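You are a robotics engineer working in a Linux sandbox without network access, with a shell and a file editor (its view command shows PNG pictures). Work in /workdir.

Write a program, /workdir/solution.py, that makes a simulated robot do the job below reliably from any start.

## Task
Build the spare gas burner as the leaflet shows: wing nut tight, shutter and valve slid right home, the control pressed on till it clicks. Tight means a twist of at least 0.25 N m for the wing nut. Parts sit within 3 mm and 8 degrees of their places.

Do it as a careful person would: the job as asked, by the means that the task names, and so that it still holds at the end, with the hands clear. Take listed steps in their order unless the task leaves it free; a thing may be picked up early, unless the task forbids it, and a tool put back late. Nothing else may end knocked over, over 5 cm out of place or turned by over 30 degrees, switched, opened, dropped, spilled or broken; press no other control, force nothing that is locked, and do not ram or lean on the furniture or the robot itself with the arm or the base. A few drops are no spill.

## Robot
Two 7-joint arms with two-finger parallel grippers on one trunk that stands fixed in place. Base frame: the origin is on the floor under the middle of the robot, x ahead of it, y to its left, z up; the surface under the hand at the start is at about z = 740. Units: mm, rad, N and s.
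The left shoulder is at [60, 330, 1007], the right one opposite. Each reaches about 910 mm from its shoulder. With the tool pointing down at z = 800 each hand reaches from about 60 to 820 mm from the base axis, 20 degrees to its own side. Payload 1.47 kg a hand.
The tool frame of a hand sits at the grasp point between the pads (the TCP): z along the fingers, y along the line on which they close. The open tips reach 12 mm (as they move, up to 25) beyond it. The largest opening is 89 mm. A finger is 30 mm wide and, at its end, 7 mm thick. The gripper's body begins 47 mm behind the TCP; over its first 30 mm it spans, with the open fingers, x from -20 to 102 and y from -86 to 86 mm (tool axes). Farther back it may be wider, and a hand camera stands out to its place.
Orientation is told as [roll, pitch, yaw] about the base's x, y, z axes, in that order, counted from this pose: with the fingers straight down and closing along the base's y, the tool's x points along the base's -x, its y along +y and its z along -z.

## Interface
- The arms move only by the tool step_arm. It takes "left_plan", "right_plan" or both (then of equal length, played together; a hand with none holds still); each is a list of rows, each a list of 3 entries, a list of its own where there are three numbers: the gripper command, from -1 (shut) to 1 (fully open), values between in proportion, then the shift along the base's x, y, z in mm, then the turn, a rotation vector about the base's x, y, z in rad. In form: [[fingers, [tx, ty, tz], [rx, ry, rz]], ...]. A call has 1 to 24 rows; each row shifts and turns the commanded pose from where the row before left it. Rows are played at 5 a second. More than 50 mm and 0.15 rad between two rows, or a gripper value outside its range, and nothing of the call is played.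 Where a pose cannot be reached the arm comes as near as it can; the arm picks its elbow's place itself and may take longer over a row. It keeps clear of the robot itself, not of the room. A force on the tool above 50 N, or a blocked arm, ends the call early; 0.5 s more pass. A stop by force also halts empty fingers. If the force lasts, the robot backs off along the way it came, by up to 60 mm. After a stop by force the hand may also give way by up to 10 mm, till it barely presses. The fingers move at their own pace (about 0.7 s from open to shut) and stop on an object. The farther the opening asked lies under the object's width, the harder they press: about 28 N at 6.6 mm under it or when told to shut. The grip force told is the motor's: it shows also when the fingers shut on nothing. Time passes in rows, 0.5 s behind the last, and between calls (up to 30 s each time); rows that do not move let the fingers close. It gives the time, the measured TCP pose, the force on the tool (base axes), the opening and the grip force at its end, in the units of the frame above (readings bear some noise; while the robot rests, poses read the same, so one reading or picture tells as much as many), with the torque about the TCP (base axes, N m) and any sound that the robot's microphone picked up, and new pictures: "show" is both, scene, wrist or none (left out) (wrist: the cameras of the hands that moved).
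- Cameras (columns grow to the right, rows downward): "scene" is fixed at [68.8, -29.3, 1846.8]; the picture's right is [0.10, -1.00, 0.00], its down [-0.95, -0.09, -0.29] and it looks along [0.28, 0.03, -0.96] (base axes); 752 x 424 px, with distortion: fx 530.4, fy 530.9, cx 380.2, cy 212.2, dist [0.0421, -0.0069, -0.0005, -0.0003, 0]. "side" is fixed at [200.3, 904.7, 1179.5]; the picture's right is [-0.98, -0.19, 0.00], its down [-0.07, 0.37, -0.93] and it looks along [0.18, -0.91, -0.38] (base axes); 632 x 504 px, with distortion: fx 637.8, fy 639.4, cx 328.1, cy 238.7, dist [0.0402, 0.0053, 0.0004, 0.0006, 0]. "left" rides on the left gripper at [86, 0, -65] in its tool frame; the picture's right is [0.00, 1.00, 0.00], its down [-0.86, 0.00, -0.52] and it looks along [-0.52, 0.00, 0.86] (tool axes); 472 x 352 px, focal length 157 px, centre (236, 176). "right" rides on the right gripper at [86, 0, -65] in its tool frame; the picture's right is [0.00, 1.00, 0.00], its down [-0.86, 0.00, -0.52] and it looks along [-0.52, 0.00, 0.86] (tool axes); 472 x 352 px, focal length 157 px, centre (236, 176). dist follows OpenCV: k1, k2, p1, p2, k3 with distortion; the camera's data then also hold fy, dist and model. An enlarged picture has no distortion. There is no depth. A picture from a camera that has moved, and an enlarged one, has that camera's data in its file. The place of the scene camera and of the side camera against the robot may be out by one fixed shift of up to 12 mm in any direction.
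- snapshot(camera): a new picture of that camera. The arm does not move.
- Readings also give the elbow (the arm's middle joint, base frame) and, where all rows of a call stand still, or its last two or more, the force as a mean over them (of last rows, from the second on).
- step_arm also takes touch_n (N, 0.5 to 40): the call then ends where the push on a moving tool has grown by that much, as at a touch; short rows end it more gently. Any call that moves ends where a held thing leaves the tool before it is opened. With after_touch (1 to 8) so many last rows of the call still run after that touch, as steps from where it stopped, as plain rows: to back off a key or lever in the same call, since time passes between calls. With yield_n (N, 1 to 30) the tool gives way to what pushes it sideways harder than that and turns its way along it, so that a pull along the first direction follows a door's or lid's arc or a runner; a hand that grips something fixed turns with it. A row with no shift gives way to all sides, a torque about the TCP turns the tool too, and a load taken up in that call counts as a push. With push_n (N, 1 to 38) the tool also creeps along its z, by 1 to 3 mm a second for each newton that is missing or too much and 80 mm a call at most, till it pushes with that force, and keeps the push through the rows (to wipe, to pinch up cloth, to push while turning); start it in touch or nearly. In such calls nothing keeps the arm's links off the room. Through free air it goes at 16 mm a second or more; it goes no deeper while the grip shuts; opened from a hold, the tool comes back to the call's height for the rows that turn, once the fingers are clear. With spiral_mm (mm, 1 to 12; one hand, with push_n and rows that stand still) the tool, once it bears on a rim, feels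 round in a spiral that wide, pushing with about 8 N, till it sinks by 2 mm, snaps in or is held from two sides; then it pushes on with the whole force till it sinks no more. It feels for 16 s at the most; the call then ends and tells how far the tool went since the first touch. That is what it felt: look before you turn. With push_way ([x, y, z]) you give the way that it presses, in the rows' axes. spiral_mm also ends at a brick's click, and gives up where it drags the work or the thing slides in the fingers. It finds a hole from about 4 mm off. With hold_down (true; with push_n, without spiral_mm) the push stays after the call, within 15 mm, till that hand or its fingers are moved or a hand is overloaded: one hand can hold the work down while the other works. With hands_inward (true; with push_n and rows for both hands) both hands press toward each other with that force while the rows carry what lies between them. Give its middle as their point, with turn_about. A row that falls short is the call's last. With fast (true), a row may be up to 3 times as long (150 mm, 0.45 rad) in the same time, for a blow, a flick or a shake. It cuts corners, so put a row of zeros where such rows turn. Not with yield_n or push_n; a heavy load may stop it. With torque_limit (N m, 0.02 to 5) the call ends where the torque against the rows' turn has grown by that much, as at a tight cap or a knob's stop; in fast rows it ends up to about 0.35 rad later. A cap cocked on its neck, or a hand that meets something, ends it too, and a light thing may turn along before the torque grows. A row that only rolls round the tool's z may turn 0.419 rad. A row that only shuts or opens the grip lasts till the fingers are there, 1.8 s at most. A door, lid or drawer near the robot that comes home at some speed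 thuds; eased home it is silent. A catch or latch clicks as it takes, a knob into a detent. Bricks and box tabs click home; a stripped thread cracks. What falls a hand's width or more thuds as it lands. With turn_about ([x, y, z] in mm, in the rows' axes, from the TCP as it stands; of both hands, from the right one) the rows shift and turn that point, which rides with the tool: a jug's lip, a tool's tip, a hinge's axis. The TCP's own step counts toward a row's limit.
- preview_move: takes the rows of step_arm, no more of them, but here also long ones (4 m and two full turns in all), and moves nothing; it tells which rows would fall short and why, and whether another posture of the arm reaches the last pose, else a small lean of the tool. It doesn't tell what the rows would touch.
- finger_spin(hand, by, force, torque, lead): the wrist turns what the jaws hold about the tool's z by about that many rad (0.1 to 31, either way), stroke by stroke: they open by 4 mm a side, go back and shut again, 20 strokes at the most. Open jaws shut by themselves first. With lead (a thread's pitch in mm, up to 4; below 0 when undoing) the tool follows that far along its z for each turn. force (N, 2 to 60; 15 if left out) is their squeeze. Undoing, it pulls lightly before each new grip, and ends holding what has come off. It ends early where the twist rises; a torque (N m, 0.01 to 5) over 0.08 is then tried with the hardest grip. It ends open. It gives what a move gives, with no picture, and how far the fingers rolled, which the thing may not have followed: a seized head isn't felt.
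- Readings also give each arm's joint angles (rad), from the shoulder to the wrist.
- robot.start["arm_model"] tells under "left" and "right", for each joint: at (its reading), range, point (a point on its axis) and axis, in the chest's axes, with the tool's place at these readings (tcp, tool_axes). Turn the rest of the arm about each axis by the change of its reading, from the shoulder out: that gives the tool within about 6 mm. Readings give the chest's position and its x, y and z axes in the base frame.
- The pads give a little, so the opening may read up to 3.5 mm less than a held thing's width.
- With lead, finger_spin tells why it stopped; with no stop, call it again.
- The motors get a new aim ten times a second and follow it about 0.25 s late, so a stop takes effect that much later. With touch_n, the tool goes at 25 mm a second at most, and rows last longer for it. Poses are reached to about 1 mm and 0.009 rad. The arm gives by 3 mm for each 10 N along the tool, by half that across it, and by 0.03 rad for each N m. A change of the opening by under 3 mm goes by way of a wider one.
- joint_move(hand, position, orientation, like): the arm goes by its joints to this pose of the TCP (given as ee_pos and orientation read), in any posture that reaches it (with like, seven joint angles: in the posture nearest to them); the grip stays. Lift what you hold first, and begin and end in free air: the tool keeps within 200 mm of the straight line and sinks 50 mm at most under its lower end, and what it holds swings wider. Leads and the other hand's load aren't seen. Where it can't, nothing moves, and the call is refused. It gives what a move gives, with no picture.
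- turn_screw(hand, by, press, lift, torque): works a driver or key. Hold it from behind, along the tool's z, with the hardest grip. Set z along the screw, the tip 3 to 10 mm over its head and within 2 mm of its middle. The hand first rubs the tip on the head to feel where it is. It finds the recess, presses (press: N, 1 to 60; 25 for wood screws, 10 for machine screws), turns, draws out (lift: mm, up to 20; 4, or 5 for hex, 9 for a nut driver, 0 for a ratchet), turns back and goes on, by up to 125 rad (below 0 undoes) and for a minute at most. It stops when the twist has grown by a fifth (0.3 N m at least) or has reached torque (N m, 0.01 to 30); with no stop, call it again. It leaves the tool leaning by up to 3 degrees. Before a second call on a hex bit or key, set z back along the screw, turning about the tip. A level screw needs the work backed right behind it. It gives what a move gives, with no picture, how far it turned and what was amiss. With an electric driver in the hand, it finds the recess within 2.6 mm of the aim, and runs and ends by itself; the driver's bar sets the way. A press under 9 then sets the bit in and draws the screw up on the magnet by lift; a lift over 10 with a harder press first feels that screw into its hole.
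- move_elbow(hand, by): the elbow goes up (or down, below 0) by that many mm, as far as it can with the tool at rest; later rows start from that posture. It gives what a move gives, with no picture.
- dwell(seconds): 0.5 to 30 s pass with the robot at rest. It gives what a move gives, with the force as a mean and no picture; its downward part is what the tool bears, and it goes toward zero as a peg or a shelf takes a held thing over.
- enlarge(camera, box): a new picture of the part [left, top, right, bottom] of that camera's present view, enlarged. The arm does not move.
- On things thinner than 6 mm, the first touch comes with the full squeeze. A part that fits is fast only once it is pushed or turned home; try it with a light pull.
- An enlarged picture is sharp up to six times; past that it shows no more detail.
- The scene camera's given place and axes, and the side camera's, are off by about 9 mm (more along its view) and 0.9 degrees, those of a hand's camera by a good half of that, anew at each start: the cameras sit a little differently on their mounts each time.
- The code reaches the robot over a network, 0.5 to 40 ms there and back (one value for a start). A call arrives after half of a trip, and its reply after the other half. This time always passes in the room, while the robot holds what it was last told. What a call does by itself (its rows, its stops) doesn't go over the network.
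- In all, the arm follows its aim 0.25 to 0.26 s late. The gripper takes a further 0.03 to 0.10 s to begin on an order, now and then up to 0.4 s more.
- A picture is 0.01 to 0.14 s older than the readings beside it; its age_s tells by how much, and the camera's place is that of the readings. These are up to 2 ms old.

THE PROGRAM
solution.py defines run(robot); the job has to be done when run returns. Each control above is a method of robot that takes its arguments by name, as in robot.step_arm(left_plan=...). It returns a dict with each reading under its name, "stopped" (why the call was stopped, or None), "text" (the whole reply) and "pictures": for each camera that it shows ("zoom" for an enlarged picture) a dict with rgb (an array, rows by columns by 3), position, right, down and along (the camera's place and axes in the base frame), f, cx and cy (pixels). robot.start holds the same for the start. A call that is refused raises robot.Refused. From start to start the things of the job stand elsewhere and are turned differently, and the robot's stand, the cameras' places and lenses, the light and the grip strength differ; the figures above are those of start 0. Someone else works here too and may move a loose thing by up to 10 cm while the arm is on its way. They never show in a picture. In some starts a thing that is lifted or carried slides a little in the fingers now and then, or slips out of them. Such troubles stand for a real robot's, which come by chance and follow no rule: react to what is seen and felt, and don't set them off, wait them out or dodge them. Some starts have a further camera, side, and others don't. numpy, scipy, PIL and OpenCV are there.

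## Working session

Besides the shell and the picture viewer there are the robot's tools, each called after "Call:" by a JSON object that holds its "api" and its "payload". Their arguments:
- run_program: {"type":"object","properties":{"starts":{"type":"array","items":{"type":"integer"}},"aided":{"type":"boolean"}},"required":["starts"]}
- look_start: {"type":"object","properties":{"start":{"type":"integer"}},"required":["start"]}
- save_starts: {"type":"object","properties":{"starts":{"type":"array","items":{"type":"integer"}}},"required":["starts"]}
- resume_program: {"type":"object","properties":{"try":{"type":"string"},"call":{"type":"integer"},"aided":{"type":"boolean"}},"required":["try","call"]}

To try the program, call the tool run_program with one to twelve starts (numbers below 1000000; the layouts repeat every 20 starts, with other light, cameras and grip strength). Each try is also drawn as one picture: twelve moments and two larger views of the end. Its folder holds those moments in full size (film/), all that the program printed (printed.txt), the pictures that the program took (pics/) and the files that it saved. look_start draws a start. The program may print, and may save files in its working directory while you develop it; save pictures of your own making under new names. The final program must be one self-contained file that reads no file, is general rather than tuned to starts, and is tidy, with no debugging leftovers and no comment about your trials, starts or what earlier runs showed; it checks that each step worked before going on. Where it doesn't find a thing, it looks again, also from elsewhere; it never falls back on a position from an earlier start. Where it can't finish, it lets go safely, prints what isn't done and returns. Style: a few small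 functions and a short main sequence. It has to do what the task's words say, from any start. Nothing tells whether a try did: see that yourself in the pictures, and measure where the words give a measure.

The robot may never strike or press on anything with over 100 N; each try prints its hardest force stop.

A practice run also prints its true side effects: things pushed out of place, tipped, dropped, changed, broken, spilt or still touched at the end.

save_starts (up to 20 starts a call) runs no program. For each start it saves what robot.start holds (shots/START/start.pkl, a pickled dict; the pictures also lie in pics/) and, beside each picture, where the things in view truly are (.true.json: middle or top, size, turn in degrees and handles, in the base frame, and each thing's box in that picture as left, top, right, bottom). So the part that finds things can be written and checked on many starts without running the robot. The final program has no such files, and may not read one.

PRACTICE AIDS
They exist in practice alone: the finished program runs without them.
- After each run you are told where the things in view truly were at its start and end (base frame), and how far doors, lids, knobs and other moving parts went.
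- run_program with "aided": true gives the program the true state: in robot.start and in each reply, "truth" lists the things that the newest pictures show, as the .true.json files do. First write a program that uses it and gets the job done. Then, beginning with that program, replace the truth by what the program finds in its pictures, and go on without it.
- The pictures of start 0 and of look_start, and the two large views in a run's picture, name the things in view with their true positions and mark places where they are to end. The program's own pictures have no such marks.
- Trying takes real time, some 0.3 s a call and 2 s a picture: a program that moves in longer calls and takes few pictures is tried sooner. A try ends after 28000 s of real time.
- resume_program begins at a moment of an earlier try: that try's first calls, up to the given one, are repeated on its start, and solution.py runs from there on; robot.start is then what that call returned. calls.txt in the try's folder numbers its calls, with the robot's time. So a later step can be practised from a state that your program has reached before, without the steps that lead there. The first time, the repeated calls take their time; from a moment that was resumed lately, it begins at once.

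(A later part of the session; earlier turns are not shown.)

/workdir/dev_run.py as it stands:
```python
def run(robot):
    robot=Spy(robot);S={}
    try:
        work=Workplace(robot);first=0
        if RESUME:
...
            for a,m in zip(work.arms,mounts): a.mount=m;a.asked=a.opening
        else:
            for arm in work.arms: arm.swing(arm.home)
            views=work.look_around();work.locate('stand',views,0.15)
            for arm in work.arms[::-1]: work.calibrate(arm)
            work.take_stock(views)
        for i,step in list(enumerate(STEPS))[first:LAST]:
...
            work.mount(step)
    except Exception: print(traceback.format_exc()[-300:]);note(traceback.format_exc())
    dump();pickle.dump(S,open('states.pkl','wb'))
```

```bash
cd /workdir && ls && cat b.sh && wc -l src/* dev_log.py dev_run.py && cat src/a_geom.py src/b_parts.py
```

```text
b.sh
base0.py
dev_log.py
dev_run.py
dev_run_main.py
dev_truth.py
dump.py
fg.py
he.py
he0.pkl
he1.pkl
he2.pkl
mont.py
n.sh
o1.txt
o2.txt
off.py
pics
pm.py
pm2.py
pm3.py
refine.py
runs
shots
solution.py
src
start0
sv.py
t_a.py
t_search.py
tri.py
v.py
# b.sh [last [run first]]
cd /workdir; cat src/*.py dev_log.py dev_run.py > solution.py
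python - "$@" <<'P'
import sys,pickle
a=sys.argv[1:];r=None
if len(a)>1: c,r=pickle.load(open(f'runs/{a[1]}/states.pkl','rb'))[int(a[2])];print('resume at call',c)
open('solution.py','a').write(f'LAST={a[0] if a else 99}\nRESUME={r!r}\n')
P
python -c "import solution"
  146 src/a_geom.py
  114 src/b_parts.py
  224 src/c_vision.py
  153 src/d_arm.py
  314 src/e_job.py
   44 dev_log.py
   17 dev_run.py
 1012 total
"""Builds the gas burner of the leaflet.

Every part is described by a small 3-D model whose edges are fitted to the pictures of the hand cameras:
on the bench, in the fingers and at its place. Poses are 4 x 4 matrices, lengths are mm, angles rad.
"""
import itertools
from collections import namedtuple

import cv2
import numpy as np
from scipy.ndimage import maximum_filter1d
from scipy.optimize import least_squares
from scipy.spatial.distance import cdist
from scipy.spatial.transform import Rotation

PI = np.pi
BENCH = 740.0


# ---------------------------------------------------------------- poses

def shift(x=0.0, y=0.0, z=0.0):
    pose = np.eye(4)
    pose[:3, 3] = x, y, z
    return pose


def turn(x=0.0, y=0.0, z=0.0):
    pose = np.eye(4)
    pose[:3, :3] = cv2.Rodrigues(np.array([x, y, z], float))[0]
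    return pose


def inverse(pose):
    return np.linalg.inv(pose)


def carry(pose, points):
    return np.asarray(points, float) @ pose[:3, :3].T + pose[:3, 3]


def nudged(pose, step):
    """The pose shifted by step[:3] and turned about its own origin by step[3:], both in base axes."""
    moved = turn(*step[3:6]) @ pose
    moved[:3, 3] = pose[:3, 3] + step[:3]
    return moved


def step_between(start, goal):
    rotation = Rotation.from_matrix(goal[:3, :3] @ start[:3, :3].T)
    return np.r_[goal[:3, 3] - start[:3, 3], rotation.as_rotvec()]


def heading(pose):
    return np.arctan2(pose[1, 0], pose[0, 0])


def wrapped(angle):
    return (angle + PI) % (2 * PI) - PI


def length(vectors):
    return np.linalg.norm(vectors, axis=-1)


def unit(vectors):
    return vectors / (length(vectors)[..., None] + 1e-12)


# ---------------------------------------------------------------- shapes

def lathe(profile, sides=40, pose=np.eye(4)):
    """A solid turned about z from (radius, height) pairs, as a stack of rings."""
    angle = (np.arange(sides) + 0.5) * 2 * PI / sides
    grow = np.sqrt(2) if sides == 4 else 1 + (PI / sides) ** 2 / 3
    return carry(pose, [np.c_[grow * r * np.cos(angle), grow * r * np.sin(angle), np.full(sides, z)]
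                        for r, z in profile])


def slab(outline, y0, y1):
    """A solid drawn along y from a convex, anticlockwise outline of (x, z) pairs."""
    outline = np.array(outline, float)
    middle = np.broadcast_to(outline.mean(0), outline.shape)
    return np.array([np.insert(ring, 1, y, axis=1)
                     for ring, y in ((middle, y1), (outline, y1), (outline, y0), (middle, y0))])


def block(x0, x1, y0, y1, z0, z1):
    return slab([(x0, z0), (x1, z0), (x1, z1), (x0, z1)], y0, y1)


class Shape:
    """Triangles of some solids, and points along their edges with the two faces that meet there."""

    def __init__(self, solids, spacing=2.0):
        triangles, edges = [], []
        for a in solids:
            b, d = np.roll(a, -1, 1), np.roll(a, -1, 0)
            c = np.roll(b, -1, 0)
            normal = unit(np.cross(c - a, d - b))
            triangles += [np.stack(t, 2).reshape(-1, 3, 3) for t in ((a, b, c), (a, c, d))]
            edges += [np.stack((a, end, normal, np.roll(normal, 1, axis)), 2).reshape(-1, 4, 3)
                      for end, axis in ((b, 0), (d, 1))]
        triangles, self.edges = np.concatenate(triangles), np.concatenate(edges)
        normals = np.cross(triangles[:, 1] - triangles[:, 0], triangles[:, 2] - triangles[:, 0])
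        real = length(normals) > 1e-6
        self.triangles, self.normals = triangles[real], unit(normals[real])
        self.levels = np.sum(self.normals * self.triangles[:, 0], 1)
        self.corners = np.unique(self.triangles.reshape(-1, 3), axis=0)
        self.middle = (self.corners.min(0) + self.corners.max(0)) / 2
        self.radius = length(self.corners - self.middle).max()
        bend = np.sum(self.edges[:, 2] * self.edges[:, 3], 1)
        sizes = length(self.edges[:, 1] - self.edges[:, 0]) * (bend < 0.9999)
        ends = np.cumsum(sizes)
        marks = np.arange(spacing / 2, ends[-1], spacing)
        self.edge_of = np.searchsorted(ends, marks)
        self.share = 1 - (ends[self.edge_of] - marks) / sizes[self.edge_of]
        start, end, self.left, self.right = self.edges[self.edge_of].transpose(1, 0, 2)
        self.points, self.tangents = start + (end - start) * self.share[:, None], unit(end - start)
        self.sharp = bend[self.edge_of] < 0.85

    def cast(self, eye, points):
        """For rays from the eye to the points: the first triangle met (or -1), and how far before the point."""
        facing = np.flatnonzero(self.normals @ eye - self.levels > 1e-3)
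        if not len(facing) or not len(points):
            return np.full(len(points), -1), np.full(len(points), -np.inf)
        to_weights = np.linalg.inv(self.triangles[facing] - eye).astype(np.float32)
        rays = (points - eye).astype(np.float32)
        a, b, c = (rays @ np.ascontiguousarray(to_weights[:, :, k].T) for k in range(3))
        nearness = (a + b + c) * (np.minimum(np.minimum(a, b), c) > -1e-5)
        first, best = nearness.argmax(1), nearness.max(1)
        return np.where(best > 0, facing[first], -1), length(rays) * (1 - 1 / np.maximum(best, 1e-6))

    def visible_edges(self, eye):
        """The edge points that show from the eye, and which of them stand against the background."""
        left, right = (np.sum(n * (eye - self.points), 1) > 0 for n in (self.left, self.right))
        chosen = np.flatnonzero((left != right) | (self.sharp & left))
        chosen = chosen[self.cast(eye, self.points[chosen])[1] < 0.7]
        points = self.points[chosen]
        aside = 0.5 * unit(np.cross(self.tangents[chosen], points - eye))
        one, other = self.cast(eye, points + aside)[0], self.cast(eye, points - aside)[0]
        outline = (one < 0) | (other < 0)
        flush = ((np.sum(self.normals[one] * self.normals[other], 1) > 0.95)
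                 & (np.abs(self.levels[one] - self.levels[other]) < 0.6))
        shown = outline | ~flush
        return chosen[shown], outline[shown]


# ---------------------------------------------------------------- the parts

OPEN = 89.0
DOWN = turn(y=PI)
ALONG_X = turn(y=PI / 2)
SOCKETS = [turn(z=PI / 4 + k * PI / 2) @ shift(112) for k in range(4)]
HOLDER_SLOTS = [shift(0, y, 7) @ turn(y=-0.03) for y in (-66, -22, 22, 66)]


def stand_solids():
    solids = [block(-89.7, 195.2, -21.8, 21.8, 36, 40), block(-21.9, 21.9, -89.7, 89.7, 36, 40),
              lathe([(0, 40), (3.9, 40), (3.9, 113.4), (3, 116.3), (0, 116.3)], 16),
              block(131.5, 135, -12, 12, 40, 47.6)]
    for k, socket in enumerate(SOCKETS):
        solids += [carry(turn(z=k * PI / 2), block(72.8, 89.7, -80, 80, 22.8, 40)),
                   lathe([(0, 3), (10.2, 3), (10.2, 69.4), (7.2, 69.4), (7.2, 40), (0, 40)], 4, socket),
                   lathe([(0, 0), (13.8, 0), (13.8, 3), (0, 3)], 14, socket)]
    for side in (1, -1):
        solids += [block(135.2, 195.2, 14.8 * side - 2.1, 14.8 * side + 2.1, 40, 47.7),
                   block(91.4, 105.2, 10.8 * side - 2.1, 10.8 * side + 2.1, 40, 49.8)]
    return solids


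def shield_solids():
    angle = np.radians(np.r_[np.linspace(13.2, 346.8, 46), 346.81, 360, 373.19])
    low, top = np.r_[np.zeros(46), np.full(3, 45.6)], np.full(49, 59.8)
    return [np.array([np.c_[r * np.cos(angle), r * np.sin(angle), z]
                      for r, z in ((72.3, low), (75.2, low), (75.2, top), (72.3, top))])]


def holder_solids():
    return [block(-54.5, 15.5, -85, 85, 0, 7)] + [
        lathe([(7, 7), (12.3, 7), (12.3, 40), (7, 40)], 4, shift(0, slot[1, 3])) for slot in HOLDER_SLOTS]


WING = slab([(6.8, 3), (14.2, 3.5), (19.5, 12.1), (17.6, 19), (12.5, 18.7), (6.8, 10.3)], -1.8, 1.8)
SOLIDS = {
    "stand": stand_solids(),
    "drip pan": [lathe([(5, 0), (57, 0), (62.4, 13.7), (59.2, 13.7), (56.7, 2.6), (5, 2.6)], 48)],
    "casting": [lathe([(4.9, 13.5), (38, 13.5), (38, 38.9), (32, 38.9), (32, 16.9), (4.9, 16.9)]),
                lathe([(0, 36), (10.5, 36), (10.5, 104.8), (15, 109.6), (15, 113.4), (11.9, 113.4),
                       (11.9, 134.7), (0, 134.7)], 24, shift(z=26.7) @ ALONG_X),
                block(92.7, 104.3, -7.2, 7.2, 0, 17)],
    "flame ring": [lathe([(27.3, 0), (31, 0), (31, 5.7), (39.9, 5.7), (39.9, 17.3), (27.3, 17.3)])],
    "cap": [lathe([(4.9, 0), (41.2, 0), (41.2, 3), (13.6, 3.9), (13.6, 12.9), (4.9, 12.9)])],
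    "wing nut": [lathe([(4.6, 0), (8.1, 0), (8.1, 10.4), (4.6, 10.4)], 24), WING, carry(turn(z=PI), WING)],
    "wind shield": shield_solids(),
    "shutter": [lathe([(13.6, -9.9), (16.2, -9.9), (16.2, 9.9), (13.6, 9.9)], 32, ALONG_X)],
    "shutter rest": [block(-20, 20, -20, 20, 0, 4), block(-20, 20, 11.5, 20, 4, 9.2), block(-20, 20, -20, -11.5, 4, 9.2)],
    "valve": [block(-14.8, 14.8, -11.8, 11.8, 0, 41.6),
              lathe([(0, 41.6), (8, 41.6), (8, 47.7), (3.4, 47.7), (3.4, 58.8), (0, 58.8)], 20),
              lathe([(0, -31), (2.9, -31), (4.9, -29.2), (4.9, -14.8), (0, -14.8)], 16, shift(z=29.7) @ ALONG_X),
              lathe([(0, 14.8), (6.6, 14.8), (6.6, 29.5), (0, 29.5)], 16, shift(z=29.7) @ ALONG_X)],
    "control": [lathe([(0, 0), (15.6, 0), (15.6, 11.5), (15, 11.5), (15, 15.7), (12.8, 17.7), (0, 17.7)], 32)],
    "pot support": [block(-5.9, 5.9, -5.9, 5.9, 0, 73.6),
                    slab([(-57.6, 84.3), (-5.9, 73.6), (5.9, 73.6), (5.9, 93), (-57.6, 93)], -5.9, 5.9)],
    "holder": holder_solids(),
    "leaflet": [carry(turn(y=0.6), block(0, 4, y, y + 70, z, z + 80)) for y in range(-210, 210, 70) for z in range(2, 320, 80)],
}
SHUTTER_ON_REST = shift(z=21.5)


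def tip_reach(opening):
    """How far the finger tips reach beyond the TCP: they swing on links of 55 mm."""
    return np.sqrt(55 ** 2 - (opening / 2 - 9) ** 2) - 30


def hand_boxes(opening):
    """Pads, knuckles, links and body of the gripper as (x0, x1, y0, y1, z0, z1) in the tool frame."""
    tip, half = tip_reach(opening), opening / 2
    finger = [(-15, 15, half, half + 7, tip - 37, tip), (-15, 15, half + 2, half + 18, tip - 50, tip - 31),
              (-18, 18, min(half + 2, 20), max(half + 32, 58), -47, tip - 50)]
    return finger + [(x0, x1, -y1, -y0, z0, z1) for x0, x1, y0, y1, z0, z1 in finger] + [
        (-40, 40, -70, 70, -150, -47), (40, 104, -25, 25, -150, -47)]


Grasp = namedtuple("Grasp", "tool width opening cost")
Part = namedtuple("Part", "solids shape colours symmetry grasps")


def grasps(tip, width, yaws=(0, PI), pitches=(0,), lean=0.0, around=1, room=14, cost=0.0):
    """Grasps with the finger tips at that point of a part, for each yaw and pitch and at places around its axis."""
    return [Grasp(turn(z=2 * PI * k / around) @ shift(*tip) @ turn(y=lean) @ turn(z=yaw) @ turn(y=pitch) @ DOWN
                  @ shift(z=-tip_reach(width)), width, min(width + room, OPEN), cost + 3 * pitch ** 2)
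            for k in range(around) for yaw in yaws for pitch in pitches]


def part(kind, colours, symmetry=1, holds=()):
    solids = SOLIDS[kind]
    return kind, Part(solids, Shape(solids, np.sqrt(Shape(solids).radius) / 4.5), colours, symmetry, holds)


ROUND = 24
ACROSS = (PI / 2, -PI / 2)
PARTS = dict([
    part("stand", ["dark"]),
    part("leaflet", ["paper"]),
    part("holder", ["wood", "dark"]),
    part("shutter rest", ["wood", "steel"], 2),
    part("drip pan", ["steel"], ROUND, grasps((57.6, 0, 4.3), 3, ACROSS, lean=0.25)),
    part("casting", ["dark"], 1, grasps((57, 0, 17), 21)),
    part("flame ring", ["brass"], ROUND, grasps((0, 0, 5.5), 79.4, [0])),
    part("cap", ["dark"], ROUND, grasps((0, 0, 5.3), 27, [0])),
    part("wing nut", ["steel", "dark"], 2, grasps((0, 0, 3), 16.2, [0])),
    part("wind shield", ["red"], 1, grasps((73.8, 0, 44), 3, ACROSS[1:], around=12)[3:7]
         + grasps((73.8, 0, 44), 3, ACROSS[:1], around=12)[6:10]),
    part("shutter", ["steel"], 2, grasps((6, 0, -8), 32)),
    part("valve", ["brass"], 1, grasps((0, 0, 12), 23.6)),
    part("control", ["red", "dark"], ROUND, grasps((0, 0, 3), 31.2, [0])),
    part("pot support", ["dark"], 1, grasps((-8, 0, 72), 11.8, pitches=(0, 0.35, -0.35))
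         + grasps((-25.9, 0, 78), 63.5, ACROSS, (0, 0.35, -0.35), cost=0.3)),
])
```

```bash
cd /workdir && cat src/c_vision.py
```

```text
# ---------------------------------------------------------------- seeing

ON_BENCH = np.array([30, 30, 1e-3, 1e-5, 1e-5, 0.5])
LOOSE = np.array([30, 30, 10, 0.03, 0.03, 0.5])
MOUNT_PLAY = np.array([5, 5, 8, 0.01, 0.01, 0.01])
WORK_AREA = [(190, 860), (-680, 680)]
PATCHES = 16
COLOURS = {
    "bench": lambda red, blue, light: (abs(red) < 0.12) & (abs(blue) < 0.13) & (light > -0.85),
    "paper": lambda red, blue, light: (blue > 0.03) & (light > -0.3),
    "dark": lambda red, blue, light: (light < -0.9) & (red < 0.3) | (light < 0) & (blue > 0.12) & (red < 0.1),
    "steel": lambda red, blue, light: (blue > 0.07) & (red < 0.1) & (light > -1.1),
    "brass": lambda red, blue, light: (blue < -0.13) & (red < 0.35) | (light > 0.15) & (blue < 0.1),
    "wood": lambda red, blue, light: (red > 0.12) & (red < 0.6) & (blue < -0.05),
    "red": lambda red, blue, light: (red > 0.3) & (blue > -0.15),
}


def sample(image, pixels):
    return cv2.remap(image, pixels.astype(np.float32), None, cv2.INTER_LINEAR, borderMode=cv2.BORDER_REPLICATE)


def camera_pose(picture):
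    pose = shift(*picture["position"])
    pose[:3, :3] = Rotation.from_matrix(np.c_[picture["right"], picture["down"], picture["along"]]).as_matrix()
    return pose


class View:
    """A picture of a hand camera, with the pose of the hand that took it."""

    def __init__(self, picture, arm):
        self.arm, self.tool = arm, arm.pose
        self.fingers = Shape([block(*box) for box in hand_boxes(arm.opening)[:-1]], 1000)
        self.image = cv2.GaussianBlur(np.asarray(picture["rgb"], np.float32), (0, 0), 0.9)
        self.grain = max(3.0 * np.median(length(self.image[::4, 2:] - self.image[::4, :-2])) / 2, 1.5)
        self.f, self.centre = picture["f"], np.array([picture["cx"], picture["cy"]]) - 0.5
        self.stated = camera_pose(picture)

    @property
    def camera(self):
        return self.stated @ self.arm.mount

    def project(self, points):
        local = carry(inverse(self.camera), points)
        return local[..., :2] / np.maximum(local[..., 2:], 1) * self.f + self.centre

    def shows(self, points, others=()):
        """Which points are in the picture and hidden neither by the fingers nor by the other things."""
        pixels = self.project(points)
        shown = np.all((pixels > 3) & (pixels < np.array(self.image.shape[1::-1]) - 4), 1)
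        for shape, pose in [(self.fingers, self.tool), *others]:
            back = inverse(pose)
            shown[shown] = shape.cast(carry(back, self.camera[:3, 3]), carry(back, points[shown]))[1] < 1.5
        return shown

    def match(self, shape, pose, others, spread):
        """Seeks the picture's edges across the shape's, some `spread` mm to each side.

        Gives the edge points, the way across each, how far off the seen edge is (mm) and how clear it is (0 to 1).
        """
        camera = self.camera
        chosen = shape.visible_edges(carry(inverse(pose), camera[:3, 3]))[0]
        chosen = chosen[self.shows(carry(pose, shape.points[chosen]), others)]
        points = carry(pose, shape.points[chosen])
        if not len(points):
            return points, points, np.zeros(0), np.zeros(0)
        pixels, local = self.project(points), carry(inverse(camera), points)
        along = unit(self.project(points + 0.1 * shape.tangents[chosen] @ pose[:3, :3].T) - pixels)
        across, scale = along[:, ::-1] * [1, -1], self.f / local[:, 2]
        width = np.maximum(spread * scale, 1.2)[:, None]
        steps = np.arange(-int(2.5 * width.max()) - 3, int(2.5 * width.max()) + 4)
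        lines = [sample(self.image, (pixels + k * along)[:, None] + steps[:, None] * across[:, None]) for k in (-2, 0, 2)]
        slope = length(sum(lines)[:, 2:] - sum(lines)[:, :-2]) / 6
        before, here, after, steps = slope[:, :-2], slope[:, 1:-1], slope[:, 2:], steps[2:-2]
        square = length(lines[2] - lines[0])[:, 2:-2] / 4 < 0.4 * here
        merit = ((here >= before) & (here > after) & (here > self.grain) & square) * here ** 0.4
        merit = merit * np.exp(-0.5 * (steps / width) ** 2)
        best = np.arange(len(points)), merit.argmax(1)
        before, here, after = before[best], here[best], after[best]
        miss = steps[best[1]] + np.clip(0.5 * (before - after) / (before - 2 * here + after - 1e-6), -0.5, 0.5)
        ways = np.c_[across, -np.sum(across * local[:, :2], 1) / local[:, 2]] @ camera[:3, :3].T
        return points, ways, miss / scale, (merit[best] > 0) * np.minimum(here / (4 * self.grain), 1)

    def from_above(self, low, high, height, cell, others=()):
        """The picture laid on the level plane at that height, and which of its cells nothing known covers."""
        x, y = np.meshgrid(np.arange(low[0], high[0], cell), np.arange(low[1], high[1], cell))
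        points = np.dstack([x, y, np.full_like(x, height)])
        pixels = self.project(points)
        blur = 0.4 * cell * self.f / (self.camera[2, 3] - height)
        free = np.ones(self.image.shape[:2], np.float32)
        for shape, pose in [(self.fingers, self.tool), *others]:
            triangles = carry(pose, shape.triangles)
            ahead = np.all(carry(inverse(self.camera), triangles)[..., 2] > 1, 1)
            for triangle in self.project(triangles[ahead]):
                cv2.fillConvexPoly(free, np.clip(triangle, -30000, 30000).astype(np.int32), 0)
        free[[0, -1]] = free[:, [0, -1]] = 0
        return sample(cv2.GaussianBlur(self.image, (0, 0), blur), pixels), sample(free, pixels) > 0.99

    def tints(self, image):
        """Redness, blueness and lightness against the bench's colour."""
        y = np.clip(self.camera[1, 3], -250, 250)
        colours, shown = self.from_above((330, y - 330), (690, y + 330), BENCH, 10)
        colours = colours[shown]
        bench = np.median(colours[colours[:, 0] >= np.median(colours[:, 0])], 0)
        red, green, blue = np.moveaxis(np.log((image + 6) / (bench + 6)), -1, 0)
        return red - green, blue - green, green


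def trust(miss, clarity, spread):
    return 4 * clarity / (1 + (miss / (0.6 * spread)) ** 2)


def levers(frame, points, ways):
    """How each edge point moves across its edge for a shift along, and a turn about, the frame's axes."""
    return np.c_[ways @ frame[:3, :3], np.cross(points - frame[:3, 3], ways) @ frame[:3, :3]]


def fit(shape, pose, views, others=(), slack=ON_BENCH, frame=None, spread=3.0, tolerance=0.6):
    """Draws the shape onto the pictures' edges; slack is how far it may shift and turn in the frame's axes.

    Gives the pose and the share of its edges that the pictures bear out.
    """
    frame = shift(*pose[:3, 3]) if frame is None else frame
    in_frame, total = inverse(frame) @ pose, np.zeros(6)
    for spread in np.geomspace(spread, tolerance, 4 + int(0.8 * spread / tolerance)):
        points, ways, miss, clarity = map(np.concatenate, zip(*[v.match(shape, pose, others, spread) for v in views]))
        if len(points) < 20:
            return pose, 0.0
        rows, step = levers(frame, points, ways), np.zeros(6)
        for _ in range(3):
            weighted = rows.T * trust(miss - rows @ step, clarity, spread)
            step = np.linalg.solve(weighted @ rows + np.diag(slack ** -2.0), weighted @ miss - total / slack ** 2)
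        total += step
        pose = frame @ nudged(np.eye(4), total) @ in_frame
    return pose, np.mean((clarity > 0) & (np.abs(miss - rows @ step) < tolerance))


def best_fit(shape, pose, views, guesses, frame=None, **options):
    """The best of the fits that begin at the pose nudged by each guess, in the frame's axes."""
    frame = shift(*pose[:3, 3]) if frame is None else frame
    starts = [frame @ nudged(np.eye(4), np.array(guess, float)) for guess in guesses]
    return max((fit(shape, start @ inverse(frame) @ pose, views, frame=start, **options) for start in starts), key=lambda f: f[1])


def calibrate(arm, views, shape, pose):
    """Finds how the camera sits on the hand, from pictures of one thing on the bench. Gives that thing's pose."""
    def misses(steps):
        arm.mount = nudged(np.eye(4), steps[:6])
        points = carry(nudged(pose, np.r_[steps[6:8], 0, 0, 0, steps[8]]), shape.points[::20])
        return np.concatenate([(view.project(points) - pixels).ravel() for view, pixels in seen])

    steps = np.zeros(9)
    for spread in (7, 3, 1.5):
        start = nudged(pose, np.r_[steps[6:8], 0, 0, 0, steps[8]])
        fits = [fit(shape, start, [view], slack=LOOSE, spread=spread) for view in views]
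        seen = [(view, view.project(carry(found, shape.points[::20])))
                for view, (found, score) in zip(views, fits) if score > 0.6 * max(s for _, s in fits)]
        steps = least_squares(lambda s: np.r_[misses(s), s[:6] / MOUNT_PLAY], steps, x_scale="jac", loss="soft_l1").x
        arm.mount = nudged(np.eye(4), steps[:6])
    return fit(shape, start, views)


def edge_maps(image, grain):
    """For eight directions, how well an edge of that direction shows at or next to each cell."""
    dx, dy = (cv2.Sobel(image, cv2.CV_32F, *order, scale=1 / 8) for order in ((1, 0), (0, 1)))
    double = np.sum((dx + 1j * dy) ** 2, 2)
    clarity = np.clip((np.sqrt(np.abs(double)) - 0.7 * grain) / 9, 0, 1)
    maps = [clarity * np.maximum(-np.cos(np.angle(double) - k * PI / 4), 0) ** 2 for k in range(8)]
    return np.array([0.7 * cv2.dilate(m, np.ones((3, 3))) + 0.3 * m for m in maps], np.float32)


def template(shape, pose, eye, height):
    """Where the shape's edges, its inside and the bench round it fall on a level plane, seen from the eye."""
    def flat(points):
        rays = carry(pose, points) - eye
        return eye[:2] + rays[:, :2] * (height - eye[2]) / rays[:, 2:]

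    local_eye = carry(inverse(pose), eye)
    chosen, outline = shape.visible_edges(local_eye)
    points, tangents = shape.points[chosen], shape.tangents[chosen]
    along = flat(points + 0.1 * tangents) - flat(points)
    direction = np.round(np.arctan2(along[:, 1], along[:, 0]) * 8 / PI).astype(int) % 8
    aside = unit(np.cross(tangents, points - local_eye))[outline]
    near, far = (np.r_[points[outline] + k * aside, points[outline] - k * aside] for k in shape.radius * np.array([0.05, 0.14]))
    return (flat(points), direction, flat(near[shape.cast(local_eye, near)[0] >= 0]),
            flat(far[shape.cast(local_eye, far)[0] < 0]))


def search(shape, colours, attitudes, area, view, others):
    """Tries the shape in each attitude all over the area. Gives (merit, pose) of each patch's best try."""
    cell, eye = np.clip(shape.radius / 20, 1.2, 8), view.camera[:3, 3]
    height, half = min(carry(attitudes[0], shape.middle)[2], BENCH + 55), int(np.ceil(max(30, 0.3 * min(shape.radius, 150)) / cell))
    ahead, margin = unit(view.camera[:2, 2]), 2 * shape.radius + 2 * half * cell
    patches = np.array(list(itertools.product(*[np.arange(a + half * cell, b + half * cell, 2 * half * cell) for a, b in area])))
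    patches = patches[np.abs((patches - eye[:2]) @ ahead - 140) < 200]
    if not len(patches):
        return []
    origin = patches.min(0) - margin
    image, shown = view.from_above(origin, patches.max(0) + margin, height, cell, others)
    tints = view.tints(image)
    own = (np.any([COLOURS[colour](*tints) for colour in colours], 0) & shown).astype(np.float32)
    layers = np.concatenate([edge_maps(image, view.grain), [own, COLOURS["bench"](*tints)]]) * shown
    window = np.lib.stride_tricks.sliding_window_view(layers, (2 * half + 1,) * 2, (1, 2))

    def mean_at(layer, points):
        x, y = np.clip(np.round((points - origin) / cell).astype(int) - half, 0, np.array(window.shape[2:0:-1]) - 1).T
        return window[layer, y, x].sum(0) / max(len(x), 1)

    def attempt(patch, attitude):
        pose = shift(*patch - carry(attitude, shape.middle)[:2]) @ attitude
        edge, direction, inside, around = template(shape, pose, eye, height)
        merit = 0.6 * mean_at(direction, edge) + 0.2 * mean_at(8, inside) + 0.2 * mean_at(9, around)
        row, column = np.unravel_index(merit.argmax(), merit.shape)
        return merit.max(), shift((column - half) * cell, (row - half) * cell) @ pose

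    size = int(shape.radius / cell)
    promise = cv2.blur(own, (int(1.5 * size),) * 2) * cv2.blur(layers[9], (4 * size,) * 2) ** 2
    columns, rows = ((patches - origin) / cell).astype(int).T
    promise = cv2.dilate(promise, np.ones((2 * half + 1,) * 2))[rows, columns]
    return [max((attempt(patches[k], attitude) for attitude in attitudes), key=lambda t: t[0])
            for k in np.argsort(-promise)[:PATCHES] if promise[k] > 0.01]
```

```bash
cd /workdir && cat src/d_arm.py dev_log.py dev_run.py
```

```text
# ---------------------------------------------------------------- the arms

STILL = np.zeros(6)
FULL_STRETCH = 640.0
ELBOW_UP = [0.0, -0.44, -0.54, 2.25, -0.22, 1.28]


class Setback(Exception):
    """A step went wrong; another attempt may mend it."""


class Arm:
    """One arm with its gripper and camera."""

    def __init__(self, robot, readings, name):
        self.robot, self.readings, self.name = robot, readings, name
        self.side = 1 if name == "left" else -1
        self.shoulder = np.add(robot.start["chest position"], (60, 330 * self.side, 0))
        self.home = shift(350, 560 * self.side, 1020) @ turn(z=1.9 * self.side) @ DOWN
        self.lens = robot.snapshot(camera=name)["pictures"][name]
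        self.bracket = inverse(self.pose) @ camera_pose(self.lens)
        self.mount, self.asked = np.eye(4), OPEN

    @property
    def pose(self):
        pose = shift(*self.readings[self.name + "_ee_pos"])
        pose[:3, :3] = Rotation.from_euler("xyz", self.readings[self.name + "_orientation"]).as_matrix()
        return pose @ DOWN

    @property
    def opening(self):
        return self.readings[self.name + "_width"]

    @property
    def force(self):
        return np.array(self.readings[self.name + "_wrist_force"])

    @property
    def torque(self):
        return self.readings[self.name + "_torque"][2]

    def play(self, steps, opening=None, **options):
        """Plays the steps (shift and turn) as rows. Gives why they were stopped, or None."""
        self.asked = self.asked if opening is None else min(opening, OPEN)
        grip = float(np.clip(2 * self.asked / OPEN - 1, -1, 1))
        rows = [[grip, [float(v) for v in step[:3]], [float(v) for v in step[3:]]] for step in steps]
        for first in range(0, len(rows), 24):
            self.readings.update(self.robot.step_arm(**{self.name + "_plan": rows[first:first + 24]}, **options))
            if self.readings["stopped"]:
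                break
        return self.readings["stopped"]

    def bearing(self, pose):
        """The direction of the wrist from the shoulder."""
        x, y = (carry(pose, (0, 0, -247)) - self.shoulder)[:2]
        return np.arctan2(y, x)

    def stretch(self, pose):
        """The distance of the wrist joint from the shoulder."""
        x, y, z = carry(inverse(pose), self.shoulder)
        return np.hypot(np.hypot(x, y) - 76, z + 247)

    def twist(self, pose):
        """The last joint's angle, 0 to 2 pi: its stops lie where the camera faces the shoulder."""
        return self.side * (heading(pose @ DOWN) - self.bearing(pose)) % (2 * PI)

    def strain(self, pose):
        """How awkward the pose is: above 1 near the ends of the arm's reach and of its wrist's turn."""
        stretch, twist = self.stretch(pose), abs(self.twist(pose) - 3.05)
        return (max(stretch - 540, 0) / 100) ** 2 + max(stretch - FULL_STRETCH, 0) + (twist / 2.7) ** 4 + 30 * max(twist - 2.6, 0)

    def within_reach(self, pose):
        """The pose, drawn toward the shoulder as far as need be."""
        for _ in range(80):
            if self.stretch(pose) > FULL_STRETCH:
                pose = shift(*4 * unit((self.shoulder - pose[:3, 3])[:2])) @ pose
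        return pose

    def path(self, start, goal):
        """Poses along a straight line; the hand turns the way round that keeps off the last joint's stops."""
        yaws = [self.bearing(p) + self.side * self.twist(p) for p in (start, goal)]
        leans = [step_between(DOWN, turn(z=-yaw) @ p)[3:] for yaw, p in zip(yaws, (start, goal))]
        travel = goal[:3, 3] - start[:3, 3]
        count = int(max(length(travel) / 30, (abs(yaws[1] - yaws[0]) + length(leans[1] - leans[0])) / 0.14)) + 1
        return [shift(*start[:3, 3] + s * travel) @ turn(z=yaws[0] + s * (yaws[1] - yaws[0]))
                @ turn(*leans[0] + s * (leans[1] - leans[0])) @ DOWN for s in np.linspace(0, 1, count + 1)]

    def move(self, *goals, **options):
        """Moves through the goals in free air."""
        steps = [step_between(a, b) for leg in itertools.pairwise([self.pose, *goals]) for a, b in itertools.pairwise(self.path(*leg))]
        if self.play(steps + [STILL], **options):
            raise Setback(self.readings["stopped"])

    def swing(self, goal):
        """Goes to the pose by the joints, into the posture with the elbow up."""
        angles = Rotation.from_matrix((goal @ DOWN)[:3, :3]).as_euler("xyz")
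        self.readings.update(self.robot.joint_move(hand=self.name, position=goal[:3, 3].tolist(), orientation=angles.tolist(),
                                                   like=ELBOW_UP + [float(self.twist(goal) - PI)]))

    def settle(self, goal, held=np.eye(4)):
        """Brings the tool, or what it holds, as near to the goal as the arm's smallest steps allow."""
        for _ in range(6):
            error = step_between(self.pose @ held, goal)
            if length(error[3:]) > 0.012:
                step = step_between(self.pose, goal @ inverse(held))
            else:
                step = np.r_[np.round(error[:3]) * (np.abs(error[:3]) > 0.58), 0, 0, 0]
            if not step.any():
                return note("      err", _, error)
            if length(step[:3]) > 40 or length(step[3:]) > 0.5:
                raise Setback(f"the {self.name} arm did not get where it was sent")
            self.slide(step, 10)
        note("      unsettled", error)

    def slide(self, way, touch):
        """Moves straight by that way, or till something resists with `touch` N. Tells whether something did."""
        step = np.r_[way, 0, 0, 0][:6]
        count = int(max(length(step[:3]) / 3, length(step[3:]) / 0.1)) + 1
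        return self.play([step / count] * count, touch_n=touch)

    def spin(self, angle, stride=0.3, **options):
        """Turns about the vertical. Tells whether something stopped that."""
        count = int(abs(angle) / stride) + 1
        return self.play([(0, 0, 0, 0, 0, angle / count)] * count, **options)

    def enlarged(self, box):
        return self.robot.enlarge(camera=self.name, box=[int(v) for v in box])["pictures"]["zoom"]

    def look(self, points):
        """An enlarged picture of these points and a little round them."""
        size = np.array(self.lens["rgb"].shape[1::-1])
        local = carry(inverse(self.pose @ self.bracket @ self.mount), points)
        pixels = np.clip(local[:, :2] / np.maximum(local[:, 2:], 1) * self.lens["f"] + size / 2, 0, size)
        extent = size * np.clip(np.max((1.15 * np.ptp(pixels, axis=0) + 16) / size), 1 / 6, 1)
        corner = np.clip((pixels.min(0) + pixels.max(0) - extent) / 2, 0, size - extent)
        return View(self.enlarged([*corner, *corner + extent]), self)

    def panorama(self):
        """The camera's whole view, put together from four enlarged pictures."""
        whole = self.robot.snapshot(camera=self.name)["pictures"][self.name]
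        rows, columns = whole["rgb"].shape[:2]
        image = cv2.resize(whole["rgb"], None, fx=2, fy=2)
        for left, top in itertools.product((0, columns // 2), (0, rows // 2)):
            tile = self.enlarged((left, top, left + columns // 2, top + rows // 2))
            scale = 2 * whole["f"] / tile["f"]
            place = [[scale, 0, 2 * whole["cx"] - 0.5 - scale * (tile["cx"] - 0.5)],
                     [0, scale, 2 * whole["cy"] - 0.5 - scale * (tile["cy"] - 0.5)]]
            warped = cv2.warpAffine(tile["rgb"], np.array(place), (2 * columns, 2 * rows), borderMode=cv2.BORDER_REPLICATE)
            quarter = np.s_[2 * top:2 * top + rows, 2 * left:2 * left + columns]
            image[quarter] = np.minimum(warped[quarter] * (image[quarter].mean() / warped[quarter].mean()), 255)
        return View(dict(tile, rgb=image, f=2 * whole["f"], cx=2 * whole["cx"], cy=2 * whole["cy"]), self)


import pickle, time, traceback
LOG=[];NOTES=[];TXT=[];ROBOT=[]
_vi=View.__init__
def _vinit(self,picture,arm):
    _vi(self,picture,arm)
    p=dict(picture);p['rgb']=cv2.imencode('.png',np.asarray(p['rgb']))[1]
    self.no=len(LOG);LOG.append(dict(picture=p,name=arm.name,pose=arm.pose,opening=arm.opening,mount=arm.mount))
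View.__init__=_vinit
np.set_printoptions(suppress=True,linewidth=170,precision=3)
def _f(x):
    if isinstance(x,np.ndarray) and x.shape==(6,): return '[%.1f %.1f %.1f | %.1f %.1f %.1f]'%(*x[:3],*np.degrees(x[3:]))
    if isinstance(x,np.ndarray) and x.shape==(3,): return '[%.1f %.1f %.1f]'%tuple(x)
    if isinstance(x,float): return '%.2f'%x
    return str(x)
CALLS=[0,0];T0=time.time()
def note(*a):
    if a[0]=='fit':
        _,name,pose,score,views,old=a;NOTES.append((name,pose,score,[v.no for v in views],old))
        a=('  fit',name,[v.no for v in views],float(score),pose[:3,3],'moved',step_between(old,pose))
    TXT.append(f'{CALLS[0]} {CALLS[1]:.1f} '+' '.join(map(_f,a)))
class Spy:
    def __init__(s,r): s.r=r;s.truth={}
    def __getattr__(s,k):
        v=getattr(s.r,k)
        if k in('start','Refused'): return v
        def call(**kw):
            CALLS[0]+=1;out=v(**kw)
            if 'truth' in out: s.truth=out['truth']
            snd=[l for l in out.get('text','').split('\n') if 'sound' in l.lower() or 'heard' in l.lower()]
            if snd: note('   SOUND',snd)
            if 'time' in out: CALLS[1]=out['time']
            if out.get('stopped'):
                note('   stop:',out['stopped'][:110])
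                if 'left the tool' in out['stopped']:
                    h='left' if 'left hand' in out['stopped'] else 'right'
                    CALLS[0]+=1;o=s.r.snapshot(camera=h);cv2.imwrite(f'drop{CALLS[0]}.png',o['pictures'][h]['rgb'][:,:,::-1])
                    note('DROP at',out[h+'_ee_pos'],[(t['name'],t['centre'],t['tilt']) for t in o.get('truth',[]) if length(np.subtract(t['centre'],out[h+'_ee_pos'])[:2])<90])
            return out
        return call
def dump():
    pickle.dump(LOG,open('log.pkl','wb'));pickle.dump(NOTES,open('notes.pkl','wb'));open('notes.txt','w').write('\n'.join(TXT)+'\n')
    print('calls',CALLS[0],'real',round(time.time()-T0),'cpu',round(time.process_time()))
def run(robot):
    robot=Spy(robot);S={}
    try:
        work=Workplace(robot);first=0
        if RESUME:
            first,work.poses,work.riders,mounts=pickle.loads(RESUME)
            for a,m in zip(work.arms,mounts): a.mount=m;a.asked=a.opening
        else:
            for arm in work.arms: arm.swing(arm.home)
            views=work.look_around();work.locate('stand',views,0.15)
            for arm in work.arms[::-1]: work.calibrate(arm)
            work.take_stock(views)
        for i,step in list(enumerate(STEPS))[first:LAST]:
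            S[i]=(CALLS[0],pickle.dumps((i,work.poses,work.riders,[a.mount for a in work.arms])))
            work.mount(step)
    except Exception: print(traceback.format_exc()[-300:]);note(traceback.format_exc())
    dump();pickle.dump(S,open('states.pkl','wb'))
```

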